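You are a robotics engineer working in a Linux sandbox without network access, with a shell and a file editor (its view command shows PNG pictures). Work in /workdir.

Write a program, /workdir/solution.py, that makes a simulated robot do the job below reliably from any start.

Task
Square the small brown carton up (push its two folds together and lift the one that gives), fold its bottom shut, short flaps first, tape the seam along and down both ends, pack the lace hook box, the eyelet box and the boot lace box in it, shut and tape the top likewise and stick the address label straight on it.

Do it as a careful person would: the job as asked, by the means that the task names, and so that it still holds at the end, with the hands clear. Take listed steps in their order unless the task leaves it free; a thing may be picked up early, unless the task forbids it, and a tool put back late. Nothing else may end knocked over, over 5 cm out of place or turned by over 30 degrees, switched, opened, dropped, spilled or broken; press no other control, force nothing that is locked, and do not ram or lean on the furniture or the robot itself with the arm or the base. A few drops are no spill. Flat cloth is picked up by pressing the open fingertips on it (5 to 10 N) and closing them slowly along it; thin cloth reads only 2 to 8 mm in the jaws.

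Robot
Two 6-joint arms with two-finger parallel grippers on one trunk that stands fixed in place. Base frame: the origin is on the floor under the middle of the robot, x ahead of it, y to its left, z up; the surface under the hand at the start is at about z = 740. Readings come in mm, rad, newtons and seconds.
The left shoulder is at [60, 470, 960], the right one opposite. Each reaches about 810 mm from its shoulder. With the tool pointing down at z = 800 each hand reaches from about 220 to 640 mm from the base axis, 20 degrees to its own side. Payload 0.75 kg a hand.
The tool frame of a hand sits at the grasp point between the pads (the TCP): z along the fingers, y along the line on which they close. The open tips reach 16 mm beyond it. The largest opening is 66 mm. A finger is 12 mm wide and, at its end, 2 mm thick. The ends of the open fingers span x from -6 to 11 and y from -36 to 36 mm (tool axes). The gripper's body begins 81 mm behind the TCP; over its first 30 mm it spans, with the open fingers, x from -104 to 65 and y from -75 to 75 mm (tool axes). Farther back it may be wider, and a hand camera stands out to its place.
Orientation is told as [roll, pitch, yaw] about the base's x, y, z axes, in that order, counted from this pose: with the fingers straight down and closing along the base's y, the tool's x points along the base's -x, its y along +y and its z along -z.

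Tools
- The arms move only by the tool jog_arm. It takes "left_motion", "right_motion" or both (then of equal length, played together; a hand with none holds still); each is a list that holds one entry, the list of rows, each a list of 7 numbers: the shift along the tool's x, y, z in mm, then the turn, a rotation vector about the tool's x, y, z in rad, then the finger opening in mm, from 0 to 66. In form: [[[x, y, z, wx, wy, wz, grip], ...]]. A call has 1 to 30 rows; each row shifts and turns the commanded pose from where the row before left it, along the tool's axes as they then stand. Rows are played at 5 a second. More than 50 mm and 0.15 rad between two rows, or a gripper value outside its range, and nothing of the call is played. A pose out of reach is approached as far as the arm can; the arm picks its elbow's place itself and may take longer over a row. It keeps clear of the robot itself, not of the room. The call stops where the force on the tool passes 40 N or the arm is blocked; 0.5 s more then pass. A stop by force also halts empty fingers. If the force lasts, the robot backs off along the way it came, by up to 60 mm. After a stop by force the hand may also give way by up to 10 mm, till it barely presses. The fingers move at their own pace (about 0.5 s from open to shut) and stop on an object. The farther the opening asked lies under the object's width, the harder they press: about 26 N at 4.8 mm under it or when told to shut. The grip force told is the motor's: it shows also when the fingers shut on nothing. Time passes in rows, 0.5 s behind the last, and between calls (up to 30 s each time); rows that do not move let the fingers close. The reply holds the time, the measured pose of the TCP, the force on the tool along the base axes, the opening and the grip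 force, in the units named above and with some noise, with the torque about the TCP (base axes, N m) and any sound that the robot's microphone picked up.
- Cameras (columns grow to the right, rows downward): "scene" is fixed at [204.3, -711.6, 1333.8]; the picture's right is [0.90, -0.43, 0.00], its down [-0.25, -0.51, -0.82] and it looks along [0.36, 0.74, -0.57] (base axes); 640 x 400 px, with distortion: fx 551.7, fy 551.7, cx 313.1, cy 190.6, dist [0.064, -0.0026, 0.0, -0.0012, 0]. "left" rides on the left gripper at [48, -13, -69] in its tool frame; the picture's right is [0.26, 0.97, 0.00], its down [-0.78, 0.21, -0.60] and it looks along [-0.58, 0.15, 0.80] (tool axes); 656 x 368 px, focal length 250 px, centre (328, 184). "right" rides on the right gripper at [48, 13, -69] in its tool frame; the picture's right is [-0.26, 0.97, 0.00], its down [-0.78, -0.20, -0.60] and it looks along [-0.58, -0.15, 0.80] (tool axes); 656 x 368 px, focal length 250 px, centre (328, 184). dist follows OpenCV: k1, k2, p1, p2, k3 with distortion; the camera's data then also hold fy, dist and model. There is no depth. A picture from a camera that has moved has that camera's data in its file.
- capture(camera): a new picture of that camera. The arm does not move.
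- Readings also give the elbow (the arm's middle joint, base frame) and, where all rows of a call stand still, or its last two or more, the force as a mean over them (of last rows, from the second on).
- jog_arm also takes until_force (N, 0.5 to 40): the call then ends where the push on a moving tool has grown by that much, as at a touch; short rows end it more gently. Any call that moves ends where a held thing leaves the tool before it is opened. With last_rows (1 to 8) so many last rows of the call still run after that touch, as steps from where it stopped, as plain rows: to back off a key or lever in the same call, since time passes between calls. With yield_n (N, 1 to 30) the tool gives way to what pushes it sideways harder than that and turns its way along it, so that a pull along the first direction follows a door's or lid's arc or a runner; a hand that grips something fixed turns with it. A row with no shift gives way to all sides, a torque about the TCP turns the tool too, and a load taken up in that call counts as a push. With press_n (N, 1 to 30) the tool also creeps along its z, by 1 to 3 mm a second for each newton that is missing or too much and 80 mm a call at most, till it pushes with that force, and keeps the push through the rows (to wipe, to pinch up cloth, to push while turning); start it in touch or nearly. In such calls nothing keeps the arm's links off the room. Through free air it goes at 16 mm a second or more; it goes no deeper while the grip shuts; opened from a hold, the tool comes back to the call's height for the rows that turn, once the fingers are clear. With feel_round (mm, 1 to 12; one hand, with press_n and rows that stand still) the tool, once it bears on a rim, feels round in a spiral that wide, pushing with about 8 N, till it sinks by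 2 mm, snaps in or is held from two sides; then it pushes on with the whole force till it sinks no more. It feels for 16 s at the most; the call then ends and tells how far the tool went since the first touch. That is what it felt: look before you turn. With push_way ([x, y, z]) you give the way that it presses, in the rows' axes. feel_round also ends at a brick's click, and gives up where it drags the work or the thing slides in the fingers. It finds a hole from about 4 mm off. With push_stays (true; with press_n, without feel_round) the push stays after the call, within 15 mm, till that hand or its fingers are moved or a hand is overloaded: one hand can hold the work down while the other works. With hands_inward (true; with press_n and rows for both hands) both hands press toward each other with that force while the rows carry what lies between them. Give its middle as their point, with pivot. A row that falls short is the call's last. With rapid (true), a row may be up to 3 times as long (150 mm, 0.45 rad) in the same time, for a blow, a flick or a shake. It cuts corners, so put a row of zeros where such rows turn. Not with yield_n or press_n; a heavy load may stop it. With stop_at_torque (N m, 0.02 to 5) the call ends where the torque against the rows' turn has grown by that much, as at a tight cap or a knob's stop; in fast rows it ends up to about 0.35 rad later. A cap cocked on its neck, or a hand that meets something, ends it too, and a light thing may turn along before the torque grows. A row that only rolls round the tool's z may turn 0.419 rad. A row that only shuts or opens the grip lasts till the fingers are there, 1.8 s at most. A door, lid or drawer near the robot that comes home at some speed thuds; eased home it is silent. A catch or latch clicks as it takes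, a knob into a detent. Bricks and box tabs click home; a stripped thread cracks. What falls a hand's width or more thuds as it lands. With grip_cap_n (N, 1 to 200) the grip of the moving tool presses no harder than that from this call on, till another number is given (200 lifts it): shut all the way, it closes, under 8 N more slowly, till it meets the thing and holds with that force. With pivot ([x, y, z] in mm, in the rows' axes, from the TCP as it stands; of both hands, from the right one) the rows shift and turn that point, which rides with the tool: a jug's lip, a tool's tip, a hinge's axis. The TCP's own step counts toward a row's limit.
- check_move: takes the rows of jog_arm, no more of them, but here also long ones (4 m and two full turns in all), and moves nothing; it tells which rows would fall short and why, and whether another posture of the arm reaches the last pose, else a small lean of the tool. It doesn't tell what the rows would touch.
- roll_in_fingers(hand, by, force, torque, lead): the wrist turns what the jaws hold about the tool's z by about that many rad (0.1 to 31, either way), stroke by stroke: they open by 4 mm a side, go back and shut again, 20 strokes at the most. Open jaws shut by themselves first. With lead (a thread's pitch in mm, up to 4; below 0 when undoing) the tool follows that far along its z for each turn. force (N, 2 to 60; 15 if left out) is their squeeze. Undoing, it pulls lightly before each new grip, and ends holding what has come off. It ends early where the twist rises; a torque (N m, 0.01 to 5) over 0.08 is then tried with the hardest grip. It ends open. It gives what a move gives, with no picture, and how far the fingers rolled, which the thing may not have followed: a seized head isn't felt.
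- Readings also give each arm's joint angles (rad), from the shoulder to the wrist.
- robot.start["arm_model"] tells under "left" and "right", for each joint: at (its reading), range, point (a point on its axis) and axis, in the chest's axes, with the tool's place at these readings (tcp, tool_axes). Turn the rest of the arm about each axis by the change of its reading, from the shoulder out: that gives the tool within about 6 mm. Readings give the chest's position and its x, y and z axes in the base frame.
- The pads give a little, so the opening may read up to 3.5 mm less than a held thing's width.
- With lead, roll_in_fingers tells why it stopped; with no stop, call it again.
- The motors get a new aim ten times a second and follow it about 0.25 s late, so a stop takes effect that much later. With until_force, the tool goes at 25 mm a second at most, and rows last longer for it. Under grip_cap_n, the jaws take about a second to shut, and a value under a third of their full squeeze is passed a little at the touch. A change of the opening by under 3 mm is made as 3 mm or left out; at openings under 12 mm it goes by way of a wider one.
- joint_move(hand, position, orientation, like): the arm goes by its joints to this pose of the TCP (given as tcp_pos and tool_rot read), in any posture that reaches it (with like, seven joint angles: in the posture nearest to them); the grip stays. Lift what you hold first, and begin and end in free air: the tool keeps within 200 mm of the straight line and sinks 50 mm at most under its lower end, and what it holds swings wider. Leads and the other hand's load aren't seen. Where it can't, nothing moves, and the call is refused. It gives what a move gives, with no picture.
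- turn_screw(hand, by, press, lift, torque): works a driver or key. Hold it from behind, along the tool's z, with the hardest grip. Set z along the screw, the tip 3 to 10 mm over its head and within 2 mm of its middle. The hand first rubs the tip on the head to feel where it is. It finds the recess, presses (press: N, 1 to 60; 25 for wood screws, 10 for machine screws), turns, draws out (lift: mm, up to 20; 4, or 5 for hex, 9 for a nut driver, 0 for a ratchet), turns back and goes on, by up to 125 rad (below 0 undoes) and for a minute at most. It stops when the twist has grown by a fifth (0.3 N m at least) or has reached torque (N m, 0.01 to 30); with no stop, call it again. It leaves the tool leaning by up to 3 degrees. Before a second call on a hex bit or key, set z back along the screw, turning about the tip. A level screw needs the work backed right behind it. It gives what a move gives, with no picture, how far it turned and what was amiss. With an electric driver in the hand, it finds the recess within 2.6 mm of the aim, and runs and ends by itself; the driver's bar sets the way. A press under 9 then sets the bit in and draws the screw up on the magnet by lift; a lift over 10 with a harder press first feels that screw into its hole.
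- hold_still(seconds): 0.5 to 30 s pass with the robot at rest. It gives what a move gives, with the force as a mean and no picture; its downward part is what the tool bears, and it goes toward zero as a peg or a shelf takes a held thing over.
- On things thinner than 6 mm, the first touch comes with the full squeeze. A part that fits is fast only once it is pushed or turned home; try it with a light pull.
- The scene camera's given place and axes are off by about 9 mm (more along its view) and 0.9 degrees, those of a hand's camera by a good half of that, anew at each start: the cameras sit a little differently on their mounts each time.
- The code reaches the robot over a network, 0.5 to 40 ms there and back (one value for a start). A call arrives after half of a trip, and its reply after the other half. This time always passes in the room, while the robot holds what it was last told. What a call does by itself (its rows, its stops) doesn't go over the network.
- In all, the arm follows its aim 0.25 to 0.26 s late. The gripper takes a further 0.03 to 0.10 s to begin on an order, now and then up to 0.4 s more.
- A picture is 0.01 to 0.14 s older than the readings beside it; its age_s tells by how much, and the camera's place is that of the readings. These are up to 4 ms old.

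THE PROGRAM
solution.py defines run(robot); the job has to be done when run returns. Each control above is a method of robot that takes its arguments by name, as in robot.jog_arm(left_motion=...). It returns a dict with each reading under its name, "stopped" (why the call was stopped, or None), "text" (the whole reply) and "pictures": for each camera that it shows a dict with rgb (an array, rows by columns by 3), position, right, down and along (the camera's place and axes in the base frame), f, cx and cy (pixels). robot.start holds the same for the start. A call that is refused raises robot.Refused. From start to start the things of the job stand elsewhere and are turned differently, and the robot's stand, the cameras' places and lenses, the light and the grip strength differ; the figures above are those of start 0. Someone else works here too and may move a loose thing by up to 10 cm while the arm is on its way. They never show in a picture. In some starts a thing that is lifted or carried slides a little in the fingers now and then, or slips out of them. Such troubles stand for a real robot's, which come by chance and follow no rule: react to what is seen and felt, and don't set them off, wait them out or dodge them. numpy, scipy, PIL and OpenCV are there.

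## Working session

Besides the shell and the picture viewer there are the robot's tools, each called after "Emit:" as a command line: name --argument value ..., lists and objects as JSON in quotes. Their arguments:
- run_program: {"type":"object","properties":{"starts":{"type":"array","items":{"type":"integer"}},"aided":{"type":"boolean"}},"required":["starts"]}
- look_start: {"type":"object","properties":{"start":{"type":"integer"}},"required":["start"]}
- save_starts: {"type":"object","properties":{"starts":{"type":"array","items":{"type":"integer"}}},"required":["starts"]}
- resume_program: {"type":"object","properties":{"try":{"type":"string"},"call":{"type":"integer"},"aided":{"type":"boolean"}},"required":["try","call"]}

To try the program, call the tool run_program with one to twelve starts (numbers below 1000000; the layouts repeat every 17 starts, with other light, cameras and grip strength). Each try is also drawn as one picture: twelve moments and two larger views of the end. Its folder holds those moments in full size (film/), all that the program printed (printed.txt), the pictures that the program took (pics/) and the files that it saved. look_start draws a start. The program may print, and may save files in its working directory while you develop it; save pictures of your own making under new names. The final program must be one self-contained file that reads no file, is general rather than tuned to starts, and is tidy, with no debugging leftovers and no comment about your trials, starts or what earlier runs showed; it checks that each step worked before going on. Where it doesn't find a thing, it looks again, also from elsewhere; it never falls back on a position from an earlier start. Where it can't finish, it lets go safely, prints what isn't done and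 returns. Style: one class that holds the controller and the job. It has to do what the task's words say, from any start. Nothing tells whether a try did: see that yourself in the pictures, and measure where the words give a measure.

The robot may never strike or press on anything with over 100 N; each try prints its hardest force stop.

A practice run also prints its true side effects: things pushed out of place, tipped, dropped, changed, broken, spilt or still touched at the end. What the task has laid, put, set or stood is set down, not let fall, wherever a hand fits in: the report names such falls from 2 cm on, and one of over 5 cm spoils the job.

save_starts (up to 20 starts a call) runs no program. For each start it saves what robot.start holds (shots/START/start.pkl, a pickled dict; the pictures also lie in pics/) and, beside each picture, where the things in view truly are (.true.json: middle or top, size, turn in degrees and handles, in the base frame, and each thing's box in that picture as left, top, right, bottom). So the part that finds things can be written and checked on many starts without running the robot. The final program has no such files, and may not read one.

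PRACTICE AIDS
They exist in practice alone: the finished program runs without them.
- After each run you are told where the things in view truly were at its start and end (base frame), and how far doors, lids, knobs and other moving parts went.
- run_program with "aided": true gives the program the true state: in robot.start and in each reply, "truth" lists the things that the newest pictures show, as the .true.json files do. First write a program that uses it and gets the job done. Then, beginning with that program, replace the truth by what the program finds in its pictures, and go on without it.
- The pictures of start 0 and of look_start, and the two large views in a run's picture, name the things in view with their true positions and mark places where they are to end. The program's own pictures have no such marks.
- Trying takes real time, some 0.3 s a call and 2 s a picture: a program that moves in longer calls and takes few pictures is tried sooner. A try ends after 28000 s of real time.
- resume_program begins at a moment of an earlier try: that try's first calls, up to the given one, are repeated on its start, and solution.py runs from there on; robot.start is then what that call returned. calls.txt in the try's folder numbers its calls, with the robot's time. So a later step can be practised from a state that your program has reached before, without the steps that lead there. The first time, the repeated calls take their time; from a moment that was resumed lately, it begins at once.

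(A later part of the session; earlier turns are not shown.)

View /workdir/tmp/sheet0.png

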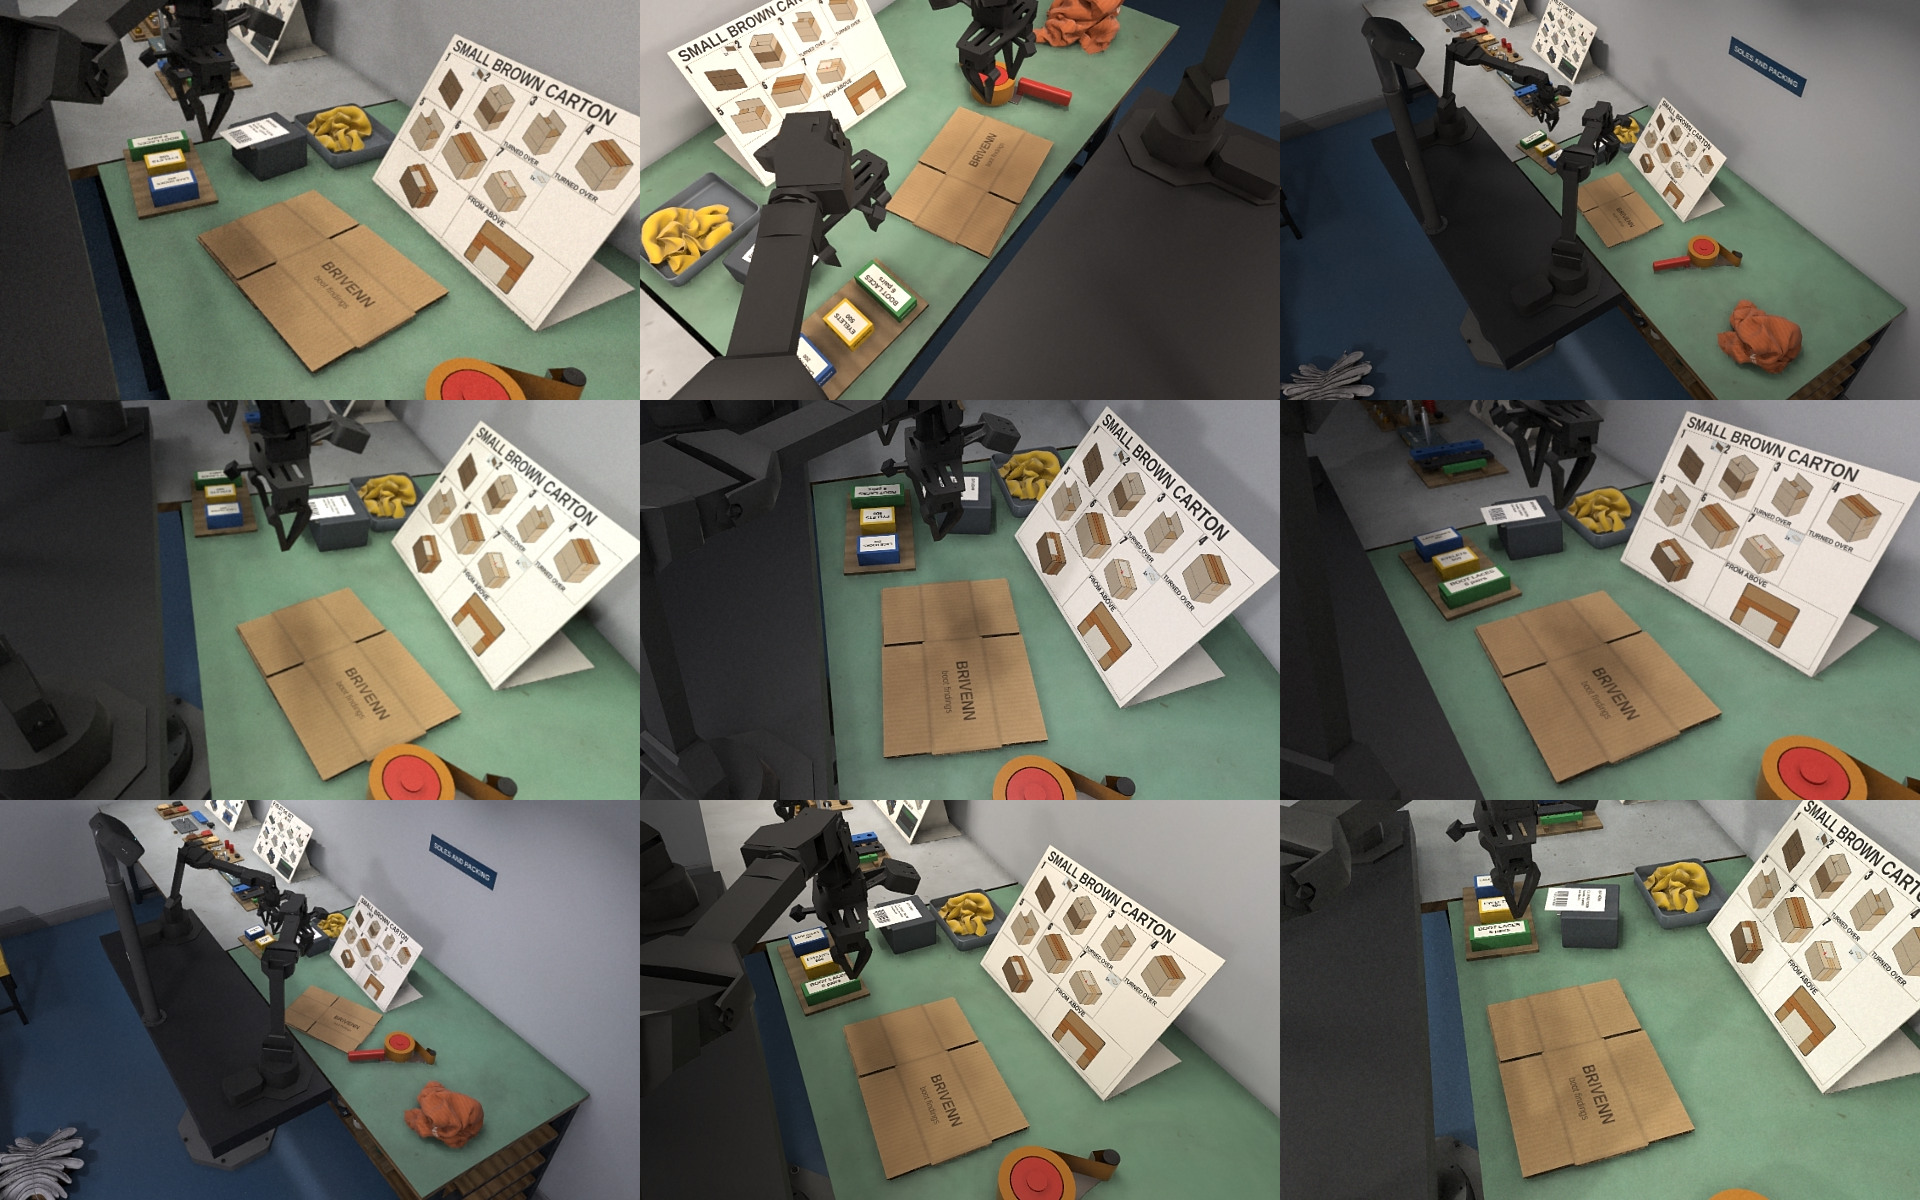

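View /workdir/tmp/sheet1.png

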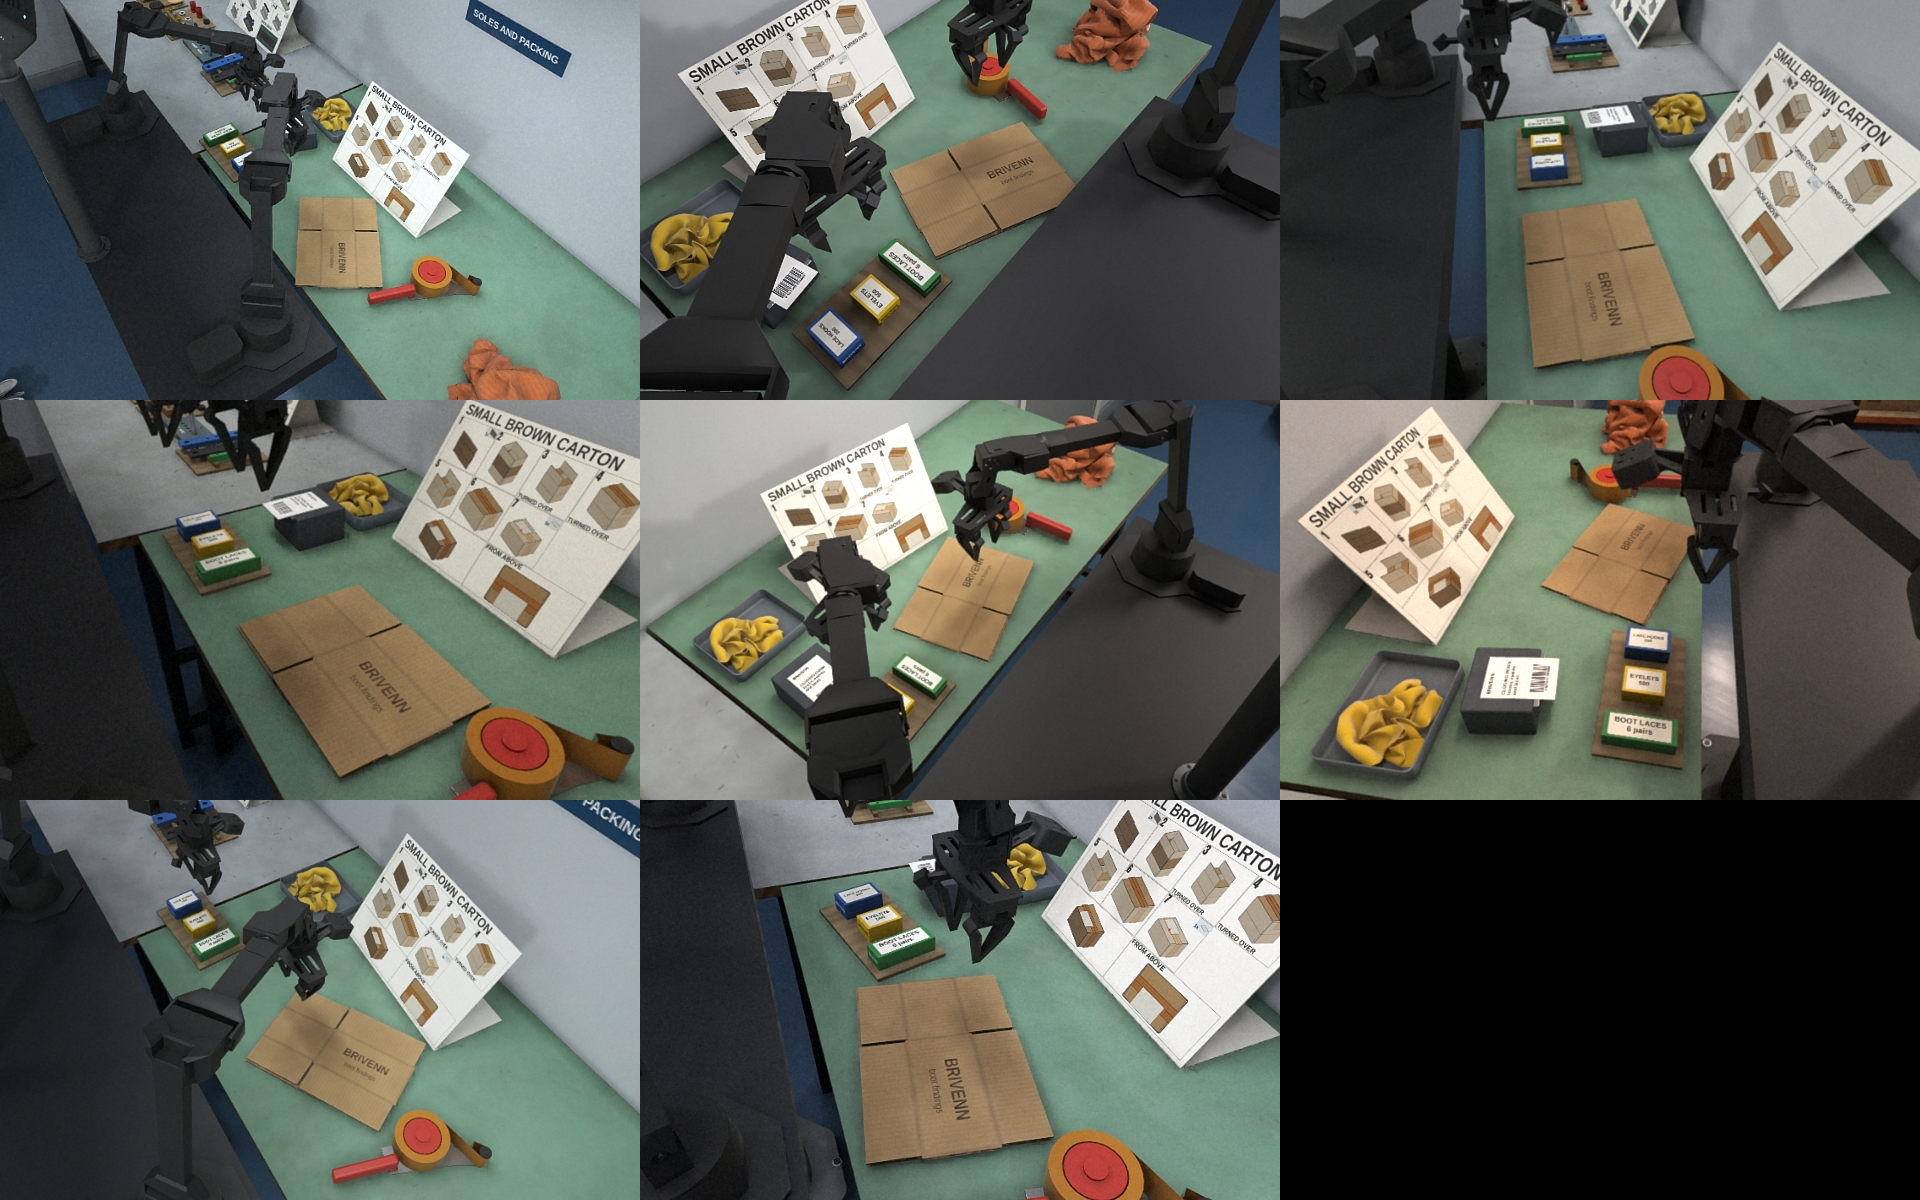

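View /workdir/tmp/s0big.png

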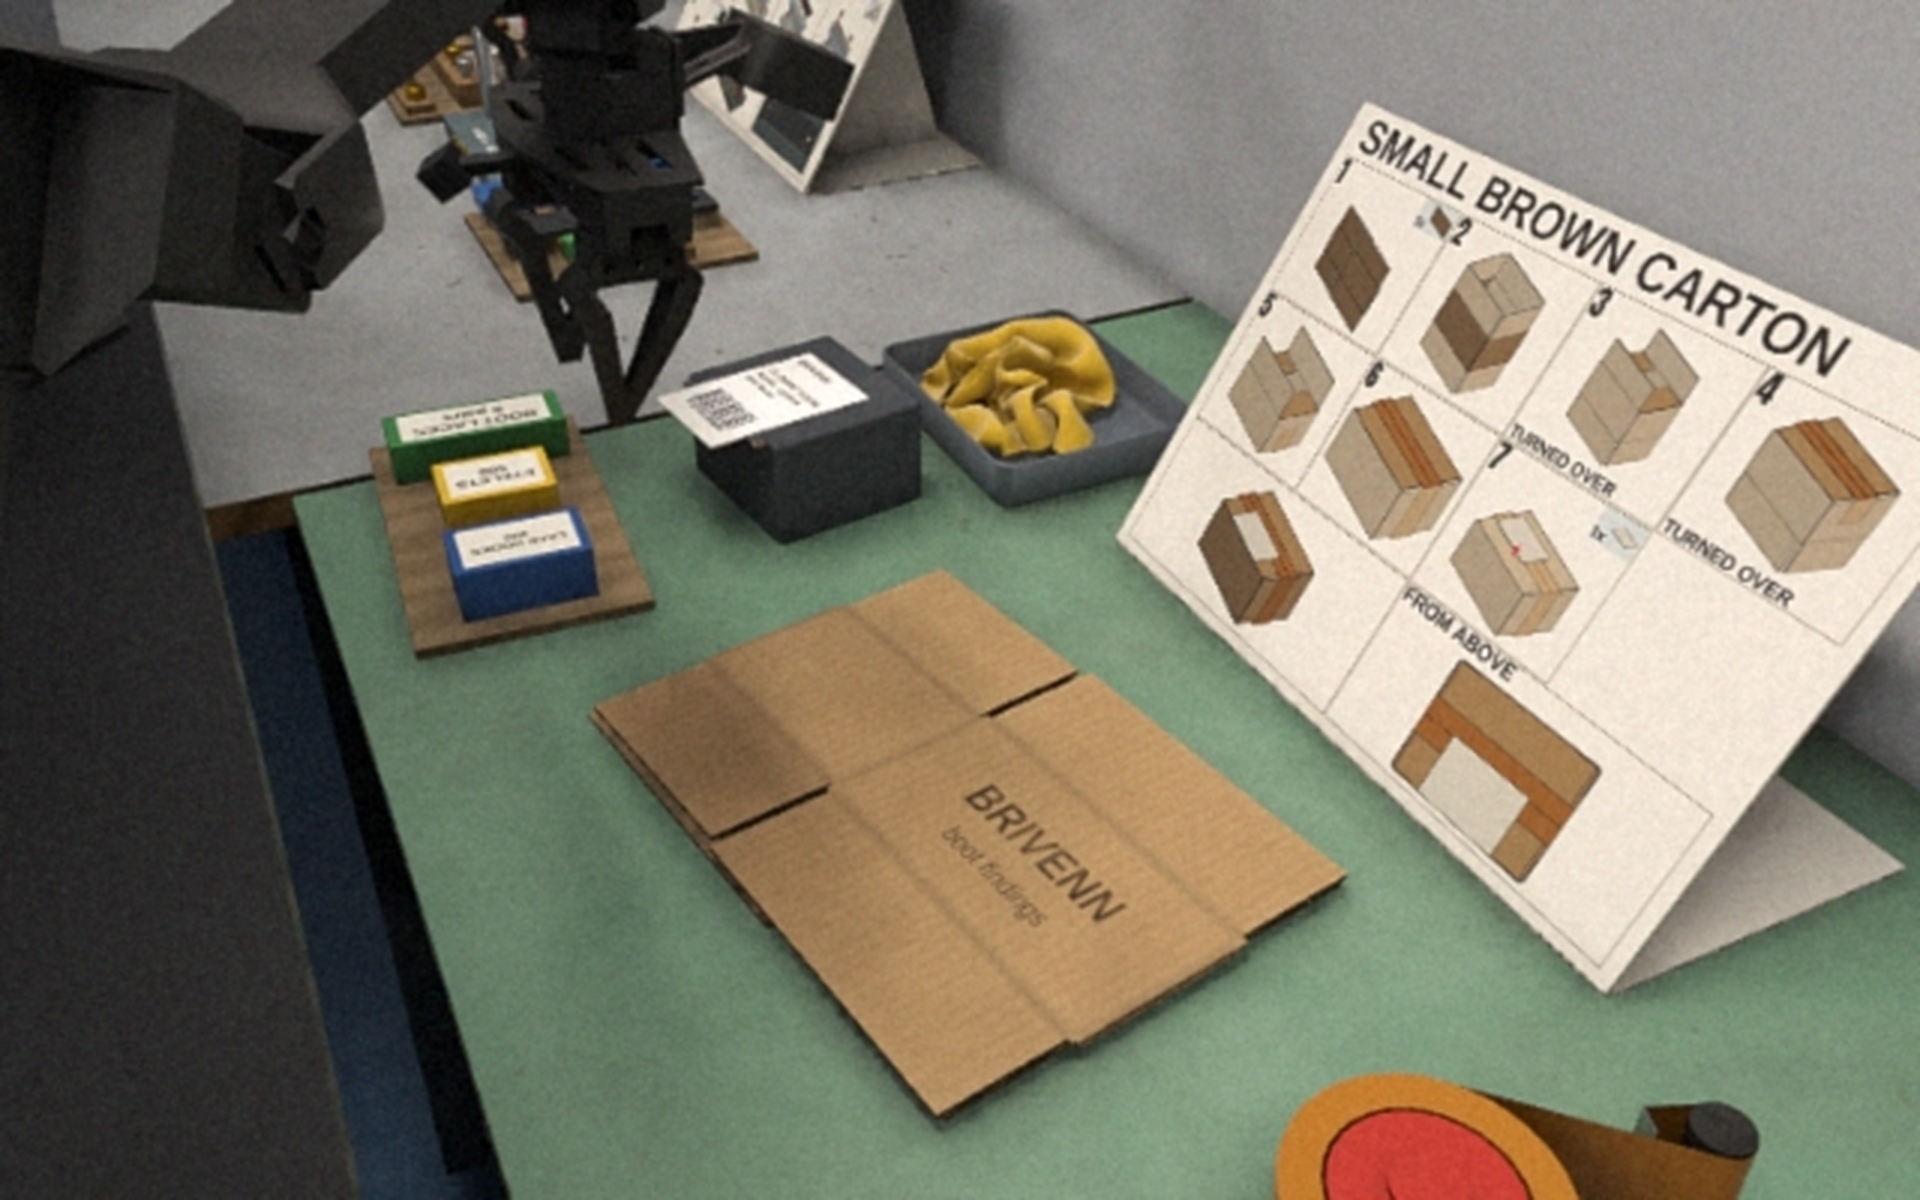

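```bash
cd /workdir; python3 -c "import mujoco; print(mujoco.__version__)"; python3 - <<'E'
import json,pickle
for s in range(17):
    T={}
    for c in ['scene','right','left']:
        for t in json.load(open(f'shots/{s}/pics/000_{c}.true.json'))['things']: T[t['name']]=t
    d=pickle.load(open(f'shots/{s}/start.pkl','rb'))
    print('==',s,d['left_tcp_pos'],d['right_tcp_pos'],d['pictures']['scene']['position'],d['pictures']['scene']['f'],d['chest position'])
    for n,t in T.items():
        if 'moves' in t: continue
        print('  ',n,{k:v for k,v in t.items() if k not in('name','box','tilt')})
E
```

```text
3.10.0
== 0 [411.2, 229.8, 995.2] [350.4, -48.1, 998.3] [ 204.3 -711.6 1333.8] 551.7 [0.0, 0.0, 959.9]
   small brown carton {'centre': [475.0, -49.0, 742.0], 'size': [200.0, 101.0, 4.0], 'yaw': -81.0, 'foot_top_z': [740.0, 743.0]}
   lace hook box {'centre': [338.0, 154.0, 766.0], 'size': [50.0, 80.0, 35.0], 'yaw': 86.0, 'foot_top_z': [749.0, 784.0]}
   small brown carton inside {'top': [431.0, -57.0, 813.0], 'size': [188.0, 128.0], 'yaw': -81.0}
   eyelet box {'centre': [344.0, 241.0, 765.0], 'size': [50.0, 70.0, 32.0], 'yaw': 86.0, 'foot_top_z': [749.0, 781.0]}
   boot lace box {'centre': [351.0, 325.0, 764.0], 'size': [44.0, 115.0, 30.0], 'yaw': 86.0, 'foot_top_z': [749.0, 779.0]}
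   address label {'centre': [514.0, 203.0, 815.0], 'size': [76.0, 114.0, 0.0], 'yaw': -82.0, 'foot_top_z': [814.0, 816.0]}
   label feeder {'centre': [539.0, 206.0, 777.0], 'size': [120.0, 118.0, 75.0], 'yaw': -82.0, 'foot_top_z': [740.0, 815.0]}
   goods board {'centre': [344.0, 239.0, 744.0], 'size': [250.0, 140.0, 9.0], 'yaw': 86.0, 'foot_top_z': [740.0, 749.0]}
== 1 [327.4, 133.3, 1004.4] [310.9, -170.2, 1071.7] [  32.5  325.7 1572.4] 481.9 [-0.1, 0.1, 960.1]
   small brown carton {'centre': [367.0, -154.0, 742.0], 'size': [200.0, 101.0, 4.0], 'yaw': -81.0, 'foot_top_z': [740.0, 743.0]}
   lace hook box {'centre': [353.0, 270.0, 766.0], 'size': [50.0, 80.0, 35.0], 'yaw': -95.0, 'foot_top_z': [749.0, 784.0]}
   small brown carton inside {'top': [322.0, -161.0, 813.0], 'size': [188.0, 128.0], 'yaw': -81.0}
   eyelet box {'centre': [346.0, 183.0, 765.0], 'size': [50.0, 70.0, 32.0], 'yaw': -95.0, 'foot_top_z': [749.0, 781.0]}
   boot lace box {'centre': [338.0, 99.0, 764.0], 'size': [44.0, 115.0, 30.0], 'yaw': -95.0, 'foot_top_z': [749.0, 779.0]}
   address label {'centre': [506.0, 170.0, 815.0], 'size': [76.0, 114.0, 0.0], 'yaw': -81.0, 'foot_top_z': [814.0, 816.0]}
   goods board {'centre': [346.0, 185.0, 744.0], 'size': [250.0, 140.0, 9.0], 'yaw': -95.0, 'foot_top_z': [740.0, 749.0]}
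   label feeder {'centre': [531.0, 174.0, 777.0], 'size': [120.0, 118.0, 75.0], 'yaw': -81.0, 'foot_top_z': [740.0, 815.0]}
== 2 [332.9, 121.5, 980.2] [373.1, -190.0, 1015.2] [ -455.7 -1410.1  2299.1] 551.7 [-0.0, 0.0, 960.1]
   small brown carton {'centre': [422.0, -148.0, 742.0], 'size': [200.0, 101.0, 4.0], 'yaw': -95.0, 'foot_top_z': [740.0, 744.0]}
   lace hook box {'centre': [377.0, 133.0, 766.0], 'size': [50.0, 80.0, 35.0], 'yaw': 98.0, 'foot_top_z': [749.0, 784.0]}
   small brown carton inside {'top': [378.0, -144.0, 814.0], 'size': [188.0, 128.0], 'yaw': -95.0}
   eyelet box {'centre': [365.0, 219.0, 765.0], 'size': [50.0, 70.0, 32.0], 'yaw': 98.0, 'foot_top_z': [749.0, 781.0]}
   boot lace box {'centre': [353.0, 303.0, 764.0], 'size': [44.0, 115.0, 30.0], 'yaw': 98.0, 'foot_top_z': [749.0, 779.0]}
   address label {'centre': [516.0, 83.0, 815.0], 'size': [76.0, 114.0, 0.0], 'yaw': -82.0, 'foot_top_z': [814.0, 816.0]}
   goods board {'centre': [365.0, 217.0, 744.0], 'size': [250.0, 140.0, 9.0], 'yaw': 98.0, 'foot_top_z': [740.0, 749.0]}
   label feeder {'centre': [541.0, 87.0, 777.0], 'size': [120.0, 118.0, 75.0], 'yaw': -82.0, 'foot_top_z': [740.0, 815.0]}
== 3 [344.3, 83.5, 1010.9] [367.4, -318.2, 1025.6] [ 276.  -865.4 1404.9] 501.8 [-0.0, 0.2, 960.0]
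   small brown carton {'centre': [440.0, -278.0, 742.0], 'size': [200.0, 101.0, 4.0], 'yaw': -76.0, 'foot_top_z': [740.0, 743.0]}
   lace hook box {'centre': [321.0, 122.0, 766.0], 'size': [50.0, 80.0, 35.0], 'yaw': 88.0, 'foot_top_z': [749.0, 784.0]}
   small brown carton inside {'top': [397.0, -289.0, 813.0], 'size': [188.0, 128.0], 'yaw': -76.0}
   eyelet box {'centre': [324.0, 209.0, 765.0], 'size': [50.0, 70.0, 32.0], 'yaw': 88.0, 'foot_top_z': [749.0, 781.0]}
   boot lace box {'centre': [326.0, 293.0, 764.0], 'size': [44.0, 115.0, 30.0], 'yaw': 88.0, 'foot_top_z': [749.0, 779.0]}
   address label {'centre': [532.0, 33.0, 815.0], 'size': [76.0, 114.0, 0.0], 'yaw': -90.0, 'foot_top_z': [814.0, 816.0]}
   goods board {'centre': [324.0, 207.0, 744.0], 'size': [250.0, 140.0, 9.0], 'yaw': 88.0, 'foot_top_z': [740.0, 749.0]}
   label feeder {'centre': [558.0, 33.0, 777.0], 'size': [120.0, 118.0, 75.0], 'yaw': -90.0, 'foot_top_z': [740.0, 815.0]}
== 4 [344.6, 80.6, 995.5] [375.6, -184.5, 998.6] [ 276.2 -729.4 1465.6] 517.5 [-0.1, -0.1, 959.9]
   small brown carton {'centre': [396.0, -182.0, 742.0], 'size': [200.0, 101.0, 4.0], 'yaw': -97.0, 'foot_top_z': [740.0, 743.0]}
   lace hook box {'centre': [296.0, 14.0, 766.0], 'size': [50.0, 80.0, 35.0], 'yaw': 83.0, 'foot_top_z': [749.0, 784.0]}
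   small brown carton inside {'top': [352.0, -177.0, 813.0], 'size': [188.0, 128.0], 'yaw': -97.0}
   eyelet box {'centre': [308.0, 100.0, 765.0], 'size': [50.0, 70.0, 32.0], 'yaw': 83.0, 'foot_top_z': [749.0, 781.0]}
   boot lace box {'centre': [318.0, 183.0, 764.0], 'size': [44.0, 115.0, 30.0], 'yaw': 83.0, 'foot_top_z': [749.0, 779.0]}
   address label {'centre': [464.0, 111.0, 815.0], 'size': [76.0, 114.0, 0.0], 'yaw': -105.0, 'foot_top_z': [814.0, 816.0]}
   goods board {'centre': [307.0, 98.0, 744.0], 'size': [250.0, 140.0, 9.0], 'yaw': 83.0, 'foot_top_z': [740.0, 749.0]}
   label feeder {'centre': [489.0, 104.0, 777.0], 'size': [120.0, 118.0, 75.0], 'yaw': -105.0, 'foot_top_z': [740.0, 815.0]}
== 5 [264.3, 119.8, 1076.4] [365.1, -204.8, 1038.3] [ 100.8 -765.4 1317.3] 551.7 [-0.1, -0.1, 959.8]
   small brown carton {'centre': [405.0, -157.0, 742.0], 'size': [200.0, 101.0, 4.0], 'yaw': -93.0, 'foot_top_z': [740.0, 743.0]}
   lace hook box {'centre': [316.0, 203.0, 766.0], 'size': [50.0, 80.0, 35.0], 'yaw': -86.0, 'foot_top_z': [749.0, 784.0]}
   small brown carton inside {'top': [361.0, -155.0, 813.0], 'size': [188.0, 128.0], 'yaw': -93.0}
   eyelet box {'centre': [321.0, 117.0, 765.0], 'size': [50.0, 70.0, 32.0], 'yaw': -86.0, 'foot_top_z': [749.0, 781.0]}
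   boot lace box {'centre': [327.0, 33.0, 764.0], 'size': [44.0, 115.0, 30.0], 'yaw': -86.0, 'foot_top_z': [749.0, 779.0]}
   address label {'centre': [461.0, 171.0, 815.0], 'size': [76.0, 114.0, 0.0], 'yaw': -101.0, 'foot_top_z': [814.0, 816.0]}
== 6 [337.9, 106.3, 975.6] [314.5, -163.3, 1057.5] [ -434.4 -1530.8  2261.1] 551.7 [-0.1, -0.2, 960.0]
   small brown carton {'centre': [361.0, -193.0, 742.0], 'size': [200.0, 101.0, 4.0], 'yaw': -65.0, 'foot_top_z': [740.0, 743.0]}
   lace hook box {'centre': [379.0, 367.0, 766.0], 'size': [50.0, 80.0, 35.0], 'yaw': -85.0, 'foot_top_z': [749.0, 784.0]}
   small brown carton inside {'top': [320.0, -212.0, 813.0], 'size': [188.0, 128.0], 'yaw': -65.0}
   eyelet box {'centre': [386.0, 280.0, 765.0], 'size': [50.0, 70.0, 32.0], 'yaw': -85.0, 'foot_top_z': [749.0, 781.0]}
   boot lace box {'centre': [393.0, 196.0, 764.0], 'size': [44.0, 115.0, 30.0], 'yaw': -85.0, 'foot_top_z': [749.0, 779.0]}
   address label {'centre': [534.0, 168.0, 815.0], 'size': [76.0, 114.0, 0.0], 'yaw': -88.0, 'foot_top_z': [814.0, 816.0]}
   goods board {'centre': [386.0, 282.0, 744.0], 'size': [250.0, 140.0, 9.0], 'yaw': -85.0, 'foot_top_z': [740.0, 749.0]}
   label feeder {'centre': [560.0, 169.0, 777.0], 'size': [120.0, 118.0, 75.0], 'yaw': -88.0, 'foot_top_z': [740.0, 815.0]}
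== 7 [340.3, 243.3, 1079.0] [347.6, -68.3, 999.8] [ 254.2 -613.3 1450.3] 457.9 [-0.2, -0.0, 960.1]
   small brown carton {'centre': [440.0, -61.0, 742.0], 'size': [200.0, 101.0, 4.0], 'yaw': -93.0, 'foot_top_z': [740.0, 743.0]}
   lace hook box {'centre': [322.0, 318.0, 766.0], 'size': [50.0, 80.0, 35.0], 'yaw': -87.0, 'foot_top_z': [749.0, 784.0]}
   small brown carton inside {'top': [395.0, -58.0, 813.0], 'size': [188.0, 128.0], 'yaw': -93.0}
   eyelet box {'centre': [327.0, 231.0, 765.0], 'size': [50.0, 70.0, 32.0], 'yaw': -87.0, 'foot_top_z': [749.0, 781.0]}
   boot lace box {'centre': [331.0, 147.0, 764.0], 'size': [44.0, 115.0, 30.0], 'yaw': -87.0, 'foot_top_z': [749.0, 779.0]}
   address label {'centre': [522.0, 281.0, 815.0], 'size': [76.0, 114.0, 0.0], 'yaw': -90.0, 'foot_top_z': [814.0, 816.0]}
   goods board {'centre': [327.0, 233.0, 744.0], 'size': [250.0, 140.0, 9.0], 'yaw': -87.0, 'foot_top_z': [740.0, 749.0]}
== 8 [353.5, 222.7, 1033.7] [332.2, -122.8, 1041.5] [ 293.9 -709.4 1402.3] 538.9 [-0.2, -0.0, 960.3]
   small brown carton {'centre': [395.0, -104.0, 742.0], 'size': [200.0, 101.0, 4.0], 'yaw': -88.0, 'foot_top_z': [740.0, 743.0]}
   lace hook box {'centre': [332.0, 330.0, 766.0], 'size': [50.0, 80.0, 35.0], 'yaw': -94.0, 'foot_top_z': [749.0, 784.0]}
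   small brown carton inside {'top': [350.0, -105.0, 813.0], 'size': [188.0, 128.0], 'yaw': -88.0}
   eyelet box {'centre': [327.0, 243.0, 765.0], 'size': [50.0, 70.0, 32.0], 'yaw': -94.0, 'foot_top_z': [749.0, 781.0]}
   boot lace box {'centre': [322.0, 160.0, 764.0], 'size': [44.0, 115.0, 30.0], 'yaw': -94.0, 'foot_top_z': [749.0, 779.0]}
   address label {'centre': [477.0, 167.0, 815.0], 'size': [76.0, 114.0, 0.0], 'yaw': -108.0, 'foot_top_z': [814.0, 816.0]}
   goods board {'centre': [327.0, 245.0, 744.0], 'size': [250.0, 140.0, 9.0], 'yaw': -94.0, 'foot_top_z': [740.0, 749.0]}
   label feeder {'centre': [502.0, 159.0, 777.0], 'size': [120.0, 118.0, 75.0], 'yaw': -108.0, 'foot_top_z': [740.0, 815.0]}
== 9 [388.1, 155.8, 982.1] [328.8, -132.0, 1054.4] [ -230.4 -1098.6  2068. ] 551.7 [0.1, 0.1, 960.0]
   small brown carton {'centre': [448.0, -231.0, 742.0], 'size': [200.0, 101.0, 4.0], 'yaw': -125.0, 'foot_top_z': [740.0, 743.0]}
   lace hook box {'centre': [329.0, 137.0, 766.0], 'size': [50.0, 80.0, 35.0], 'yaw': 91.0, 'foot_top_z': [749.0, 784.0]}
   small brown carton inside {'top': [411.0, -205.0, 813.0], 'size': [188.0, 128.0], 'yaw': -125.0}
   eyelet box {'centre': [327.0, 224.0, 765.0], 'size': [50.0, 70.0, 32.0], 'yaw': 91.0, 'foot_top_z': [749.0, 781.0]}
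   boot lace box {'centre': [324.0, 308.0, 764.0], 'size': [44.0, 115.0, 30.0], 'yaw': 91.0, 'foot_top_z': [749.0, 779.0]}
   address label {'centre': [521.0, 169.0, 815.0], 'size': [76.0, 114.0, 0.0], 'yaw': -110.0, 'foot_top_z': [814.0, 816.0]}
   goods board {'centre': [327.0, 222.0, 744.0], 'size': [250.0, 140.0, 9.0], 'yaw': 91.0, 'foot_top_z': [740.0, 749.0]}
   label feeder {'centre': [545.0, 160.0, 777.0], 'size': [120.0, 118.0, 75.0], 'yaw': -110.0, 'foot_top_z': [740.0, 815.0]}
== 10 [333.0, 120.9, 998.2] [355.7, -220.3, 1050.1] [  -8.8  309.4 1536.2] 479.7 [0.0, -0.1, 960.1]
   small brown carton {'centre': [380.0, -164.0, 742.0], 'size': [200.0, 101.0, 4.0], 'yaw': -114.0, 'foot_top_z': [740.0, 743.0]}
   lace hook box {'centre': [329.0, 197.0, 766.0], 'size': [50.0, 80.0, 35.0], 'yaw': -91.0, 'foot_top_z': [749.0, 784.0]}
   small brown carton inside {'top': [340.0, -146.0, 813.0], 'size': [188.0, 128.0], 'yaw': -114.0}
   eyelet box {'centre': [328.0, 110.0, 765.0], 'size': [50.0, 70.0, 32.0], 'yaw': -91.0, 'foot_top_z': [749.0, 781.0]}
   boot lace box {'centre': [327.0, 26.0, 764.0], 'size': [44.0, 115.0, 30.0], 'yaw': -91.0, 'foot_top_z': [749.0, 779.0]}
   address label {'centre': [464.0, 196.0, 815.0], 'size': [76.0, 114.0, 0.0], 'yaw': -79.0, 'foot_top_z': [814.0, 816.0]}
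   goods board {'centre': [328.0, 112.0, 744.0], 'size': [250.0, 140.0, 9.0], 'yaw': -91.0, 'foot_top_z': [740.0, 749.0]}
   label feeder {'centre': [490.0, 201.0, 777.0], 'size': [120.0, 118.0, 75.0], 'yaw': -79.0, 'foot_top_z': [740.0, 815.0]}
== 11 [411.9, 261.9, 1010.7] [280.6, -72.8, 1047.8] [ 310.2 -699.4 1371.8] 463.8 [0.0, -0.0, 960.0]
   small brown carton {'centre': [418.0, -100.0, 742.0], 'size': [200.0, 101.0, 4.0], 'yaw': -90.0, 'foot_top_z': [740.0, 743.0]}
   lace hook box {'centre': [369.0, 117.0, 766.0], 'size': [50.0, 80.0, 35.0], 'yaw': 87.0, 'foot_top_z': [749.0, 784.0]}
   small brown carton inside {'top': [373.0, -100.0, 813.0], 'size': [188.0, 128.0], 'yaw': -90.0}
   eyelet box {'centre': [374.0, 204.0, 765.0], 'size': [50.0, 70.0, 32.0], 'yaw': 86.0, 'foot_top_z': [749.0, 781.0]}
   boot lace box {'centre': [379.0, 288.0, 764.0], 'size': [44.0, 115.0, 30.0], 'yaw': 86.0, 'foot_top_z': [749.0, 779.0]}
   address label {'centre': [522.0, 220.0, 815.0], 'size': [76.0, 114.0, 0.0], 'yaw': -90.0, 'foot_top_z': [814.0, 816.0]}
   label feeder {'centre': [548.0, 220.0, 777.0], 'size': [120.0, 118.0, 75.0], 'yaw': -90.0, 'foot_top_z': [740.0, 815.0]}
   goods board {'centre': [374.0, 202.0, 744.0], 'size': [250.0, 140.0, 9.0], 'yaw': 87.0, 'foot_top_z': [740.0, 749.0]}
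== 12 [333.3, 120.0, 1006.8] [350.8, -228.2, 1067.0] [ 144.8 -766.6 1314.9] 527.9 [0.2, -0.0, 960.1]
   small brown carton {'centre': [468.0, -200.0, 742.0], 'size': [200.0, 101.0, 4.0], 'yaw': -90.0, 'foot_top_z': [740.0, 743.0]}
   lace hook box {'centre': [393.0, 220.0, 766.0], 'size': [50.0, 80.0, 35.0], 'yaw': -90.0, 'foot_top_z': [749.0, 784.0]}
   small brown carton inside {'top': [423.0, -200.0, 813.0], 'size': [188.0, 128.0], 'yaw': -90.0}
   eyelet box {'centre': [393.0, 133.0, 765.0], 'size': [50.0, 70.0, 32.0], 'yaw': -90.0, 'foot_top_z': [749.0, 781.0]}
   boot lace box {'centre': [393.0, 49.0, 764.0], 'size': [44.0, 115.0, 30.0], 'yaw': -90.0, 'foot_top_z': [749.0, 779.0]}
   address label {'centre': [572.0, 120.0, 815.0], 'size': [76.0, 114.0, 0.0], 'yaw': -90.0, 'foot_top_z': [814.0, 816.0]}
   goods board {'centre': [393.0, 135.0, 744.0], 'size': [250.0, 140.0, 9.0], 'yaw': -90.0, 'foot_top_z': [740.0, 749.0]}
   label feeder {'centre': [598.0, 120.0, 777.0], 'size': [120.0, 118.0, 75.0], 'yaw': -90.0, 'foot_top_z': [740.0, 815.0]}
== 13 [361.9, 209.8, 1027.5] [333.3, -120.6, 1005.8] [-107.7  575.3 1780.7] 551.7 [0.0, -0.1, 960.2]
   small brown carton {'centre': [395.0, -118.0, 742.0], 'size': [200.0, 101.0, 4.0], 'yaw': -76.0, 'foot_top_z': [740.0, 743.0]}
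   lace hook box {'centre': [342.0, 251.0, 766.0], 'size': [50.0, 80.0, 35.0], 'yaw': -89.0, 'foot_top_z': [749.0, 784.0]}
   small brown carton inside {'top': [352.0, -129.0, 813.0], 'size': [188.0, 128.0], 'yaw': -76.0}
   eyelet box {'centre': [344.0, 164.0, 765.0], 'size': [50.0, 70.0, 32.0], 'yaw': -89.0, 'foot_top_z': [749.0, 781.0]}
   boot lace box {'centre': [345.0, 80.0, 764.0], 'size': [44.0, 115.0, 30.0], 'yaw': -89.0, 'foot_top_z': [749.0, 779.0]}
   address label {'centre': [472.0, 234.0, 815.0], 'size': [76.0, 114.0, 0.0], 'yaw': -94.0, 'foot_top_z': [814.0, 816.0]}
   goods board {'centre': [344.0, 166.0, 744.0], 'size': [250.0, 140.0, 9.0], 'yaw': -89.0, 'foot_top_z': [740.0, 749.0]}
   label feeder {'centre': [498.0, 232.0, 777.0], 'size': [120.0, 118.0, 75.0], 'yaw': -94.0, 'foot_top_z': [740.0, 815.0]}
== 14 [273.9, 95.2, 1056.2] [303.8, -182.6, 1078.0] [ 336.   534.7 1420.4] 448.5 [-0.1, -0.1, 960.1]
   small brown carton {'centre': [426.0, -173.0, 742.0], 'size': [200.0, 101.0, 4.0], 'yaw': -108.0, 'foot_top_z': [740.0, 743.0]}
   lace hook box {'centre': [329.0, 21.0, 766.0], 'size': [50.0, 80.0, 35.0], 'yaw': 91.0, 'foot_top_z': [749.0, 784.0]}
   small brown carton inside {'top': [383.0, -159.0, 813.0], 'size': [188.0, 128.0], 'yaw': -108.0}
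   eyelet box {'centre': [328.0, 108.0, 765.0], 'size': [50.0, 70.0, 32.0], 'yaw': 91.0, 'foot_top_z': [749.0, 781.0]}
   boot lace box {'centre': [327.0, 192.0, 764.0], 'size': [44.0, 115.0, 30.0], 'yaw': 91.0, 'foot_top_z': [749.0, 779.0]}
   address label {'centre': [522.0, 158.0, 815.0], 'size': [76.0, 114.0, 0.0], 'yaw': -82.0, 'foot_top_z': [814.0, 816.0]}
   goods board {'centre': [328.0, 106.0, 744.0], 'size': [250.0, 140.0, 9.0], 'yaw': 91.0, 'foot_top_z': [740.0, 749.0]}
   label feeder {'centre': [548.0, 162.0, 777.0], 'size': [120.0, 118.0, 75.0], 'yaw': -82.0, 'foot_top_z': [740.0, 815.0]}
== 15 [391.5, 148.1, 976.6] [426.0, -220.5, 973.1] [  90.3 -807.5 1853.6] 551.7 [-0.1, 0.0, 960.0]
   small brown carton {'centre': [452.0, -219.0, 742.0], 'size': [200.0, 101.0, 4.0], 'yaw': -62.0, 'foot_top_z': [740.0, 743.0]}
   lace hook box {'centre': [380.0, 314.0, 766.0], 'size': [50.0, 80.0, 35.0], 'yaw': -87.0, 'foot_top_z': [749.0, 784.0]}
   small brown carton inside {'top': [413.0, -239.0, 813.0], 'size': [188.0, 128.0], 'yaw': -62.0}
   eyelet box {'centre': [385.0, 227.0, 765.0], 'size': [50.0, 70.0, 32.0], 'yaw': -87.0, 'foot_top_z': [749.0, 781.0]}
   boot lace box {'centre': [389.0, 144.0, 764.0], 'size': [44.0, 115.0, 30.0], 'yaw': -87.0, 'foot_top_z': [749.0, 779.0]}
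   address label {'centre': [533.0, 72.0, 815.0], 'size': [76.0, 114.0, 0.0], 'yaw': -79.0, 'foot_top_z': [814.0, 816.0]}
   goods board {'centre': [385.0, 229.0, 744.0], 'size': [250.0, 140.0, 9.0], 'yaw': -87.0, 'foot_top_z': [740.0, 749.0]}
   label feeder {'centre': [558.0, 77.0, 777.0], 'size': [120.0, 118.0, 75.0], 'yaw': -79.0, 'foot_top_z': [740.0, 815.0]}
== 16 [350.0, 54.1, 998.3] [419.4, -336.7, 976.7] [ 201.2 -833.9 1384.2] 550.9 [-0.1, 0.0, 959.9]
   small brown carton {'centre': [407.0, -247.0, 742.0], 'size': [200.0, 101.0, 4.0], 'yaw': -100.0, 'foot_top_z': [740.0, 743.0]}
   lace hook box {'centre': [366.0, 99.0, 766.0], 'size': [50.0, 80.0, 35.0], 'yaw': -77.0, 'foot_top_z': [749.0, 784.0]}
   small brown carton inside {'top': [363.0, -239.0, 813.0], 'size': [188.0, 128.0], 'yaw': -100.0}
   eyelet box {'centre': [385.0, 14.0, 765.0], 'size': [50.0, 70.0, 32.0], 'yaw': -77.0, 'foot_top_z': [749.0, 781.0]}
   boot lace box {'centre': [404.0, -68.0, 764.0], 'size': [44.0, 115.0, 30.0], 'yaw': -77.0, 'foot_top_z': [749.0, 779.0]}
   address label {'centre': [534.0, 87.0, 815.0], 'size': [76.0, 114.0, 0.0], 'yaw': -91.0, 'foot_top_z': [814.0, 816.0]}
   goods board {'centre': [385.0, 16.0, 744.0], 'size': [250.0, 140.0, 9.0], 'yaw': -77.0, 'foot_top_z': [740.0, 749.0]}
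```

Emit:
look_start --start 15

```text
time: 0.0
left_tcp_pos: [391.5, 148.1, 976.6]
left_tool_rot: [0.011, 0.007, -0.002]
left_force: [0.5, 0.2, -0.2]
left_wrist_torque: [-0.02, 0.01, -0.01]
left_width: 66.0
left_grasp_force: 0.1
left_joint angles: [0.771, 0.382, 0.0, 1.321, -0.002, 1.45, 0.77]
left_elbow: [179.9, 353.1, 1215.9]
right_tcp_pos: [426.0, -220.5, 973.1]
right_tool_rot: [-0.009, 0.011, 0.002]
right_force: [-0.7, -0.2, -1.2]
right_wrist_torque: [0.0, -0.02, -0.04]
right_width: 66.0
right_grasp_force: 0.0
right_joint angles: [0.599, 0.319, 0.0, 1.431, 0.0, 1.407, 0.595]
right_elbow: [184.1, -385.1, 1225.9]
chest position: [-0.1, 0.0, 960.0]
chest axes: [[1.0, 0.0, 0.0], [0.0, 1.0, 0.0], [0.0, 0.0, 1.0]]
pictures: runs/002_start15/pics/000_scene.png, runs/002_start15/pics/000_right.png, runs/002_start15/pics/000_left.png
```

View /workdir/runs/002_start15/pics/000_scene.png

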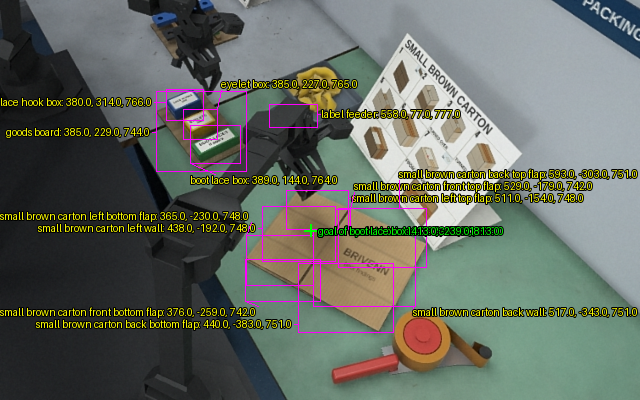

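```bash
cd /workdir; ls -R runs; python3 - <<'E'
import json
for s in range(17):
  for c in ['scene','right','left']:
    for t in json.load(open(f'shots/{s}/pics/000_{c}.true.json'))['things']:
        if 'tape' in t['name'] or 'card' in t['name']: print(s,c,t)
names=set()
for s in range(17):
  for c in ['scene','right','left']:
    for t in json.load(open(f'shots/{s}/pics/000_{c}.true.json'))['things']: names.add(t['name'])
print(names)
E
python3 -c "
from PIL import Image
for c in ['right','left']:
  ims=[Image.open(f'shots/{i}/pics/000_{c}.png') for i in range(17)]
  W=Image.new('RGB',(656*3,368*4))
  for j,im in enumerate(ims[:12]): W.paste(im,((j%3)*656,(j//3)*368))
  W.save(f'tmp/sheet_{c}.png')
"
```

```text
runs:
002_start15

runs/002_start15:
pics

runs/002_start15/pics:
000_left.json
000_left.png
000_right.json
000_right.png
000_scene.json
000_scene.png
{'small brown carton left bottom flap', 'small brown carton back bottom flap', 'small brown carton right bottom flap', 'label feeder', 'small brown carton back wall', 'small brown carton right top flap', 'small brown carton inside', 'small brown carton front bottom flap', 'small brown carton right wall', 'boot lace box', 'eyelet box', 'small brown carton left top flap', 'small brown carton left wall', 'small brown carton front top flap', 'lace hook box', 'address label', 'goods board', 'small brown carton back top flap', 'small brown carton'}
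```

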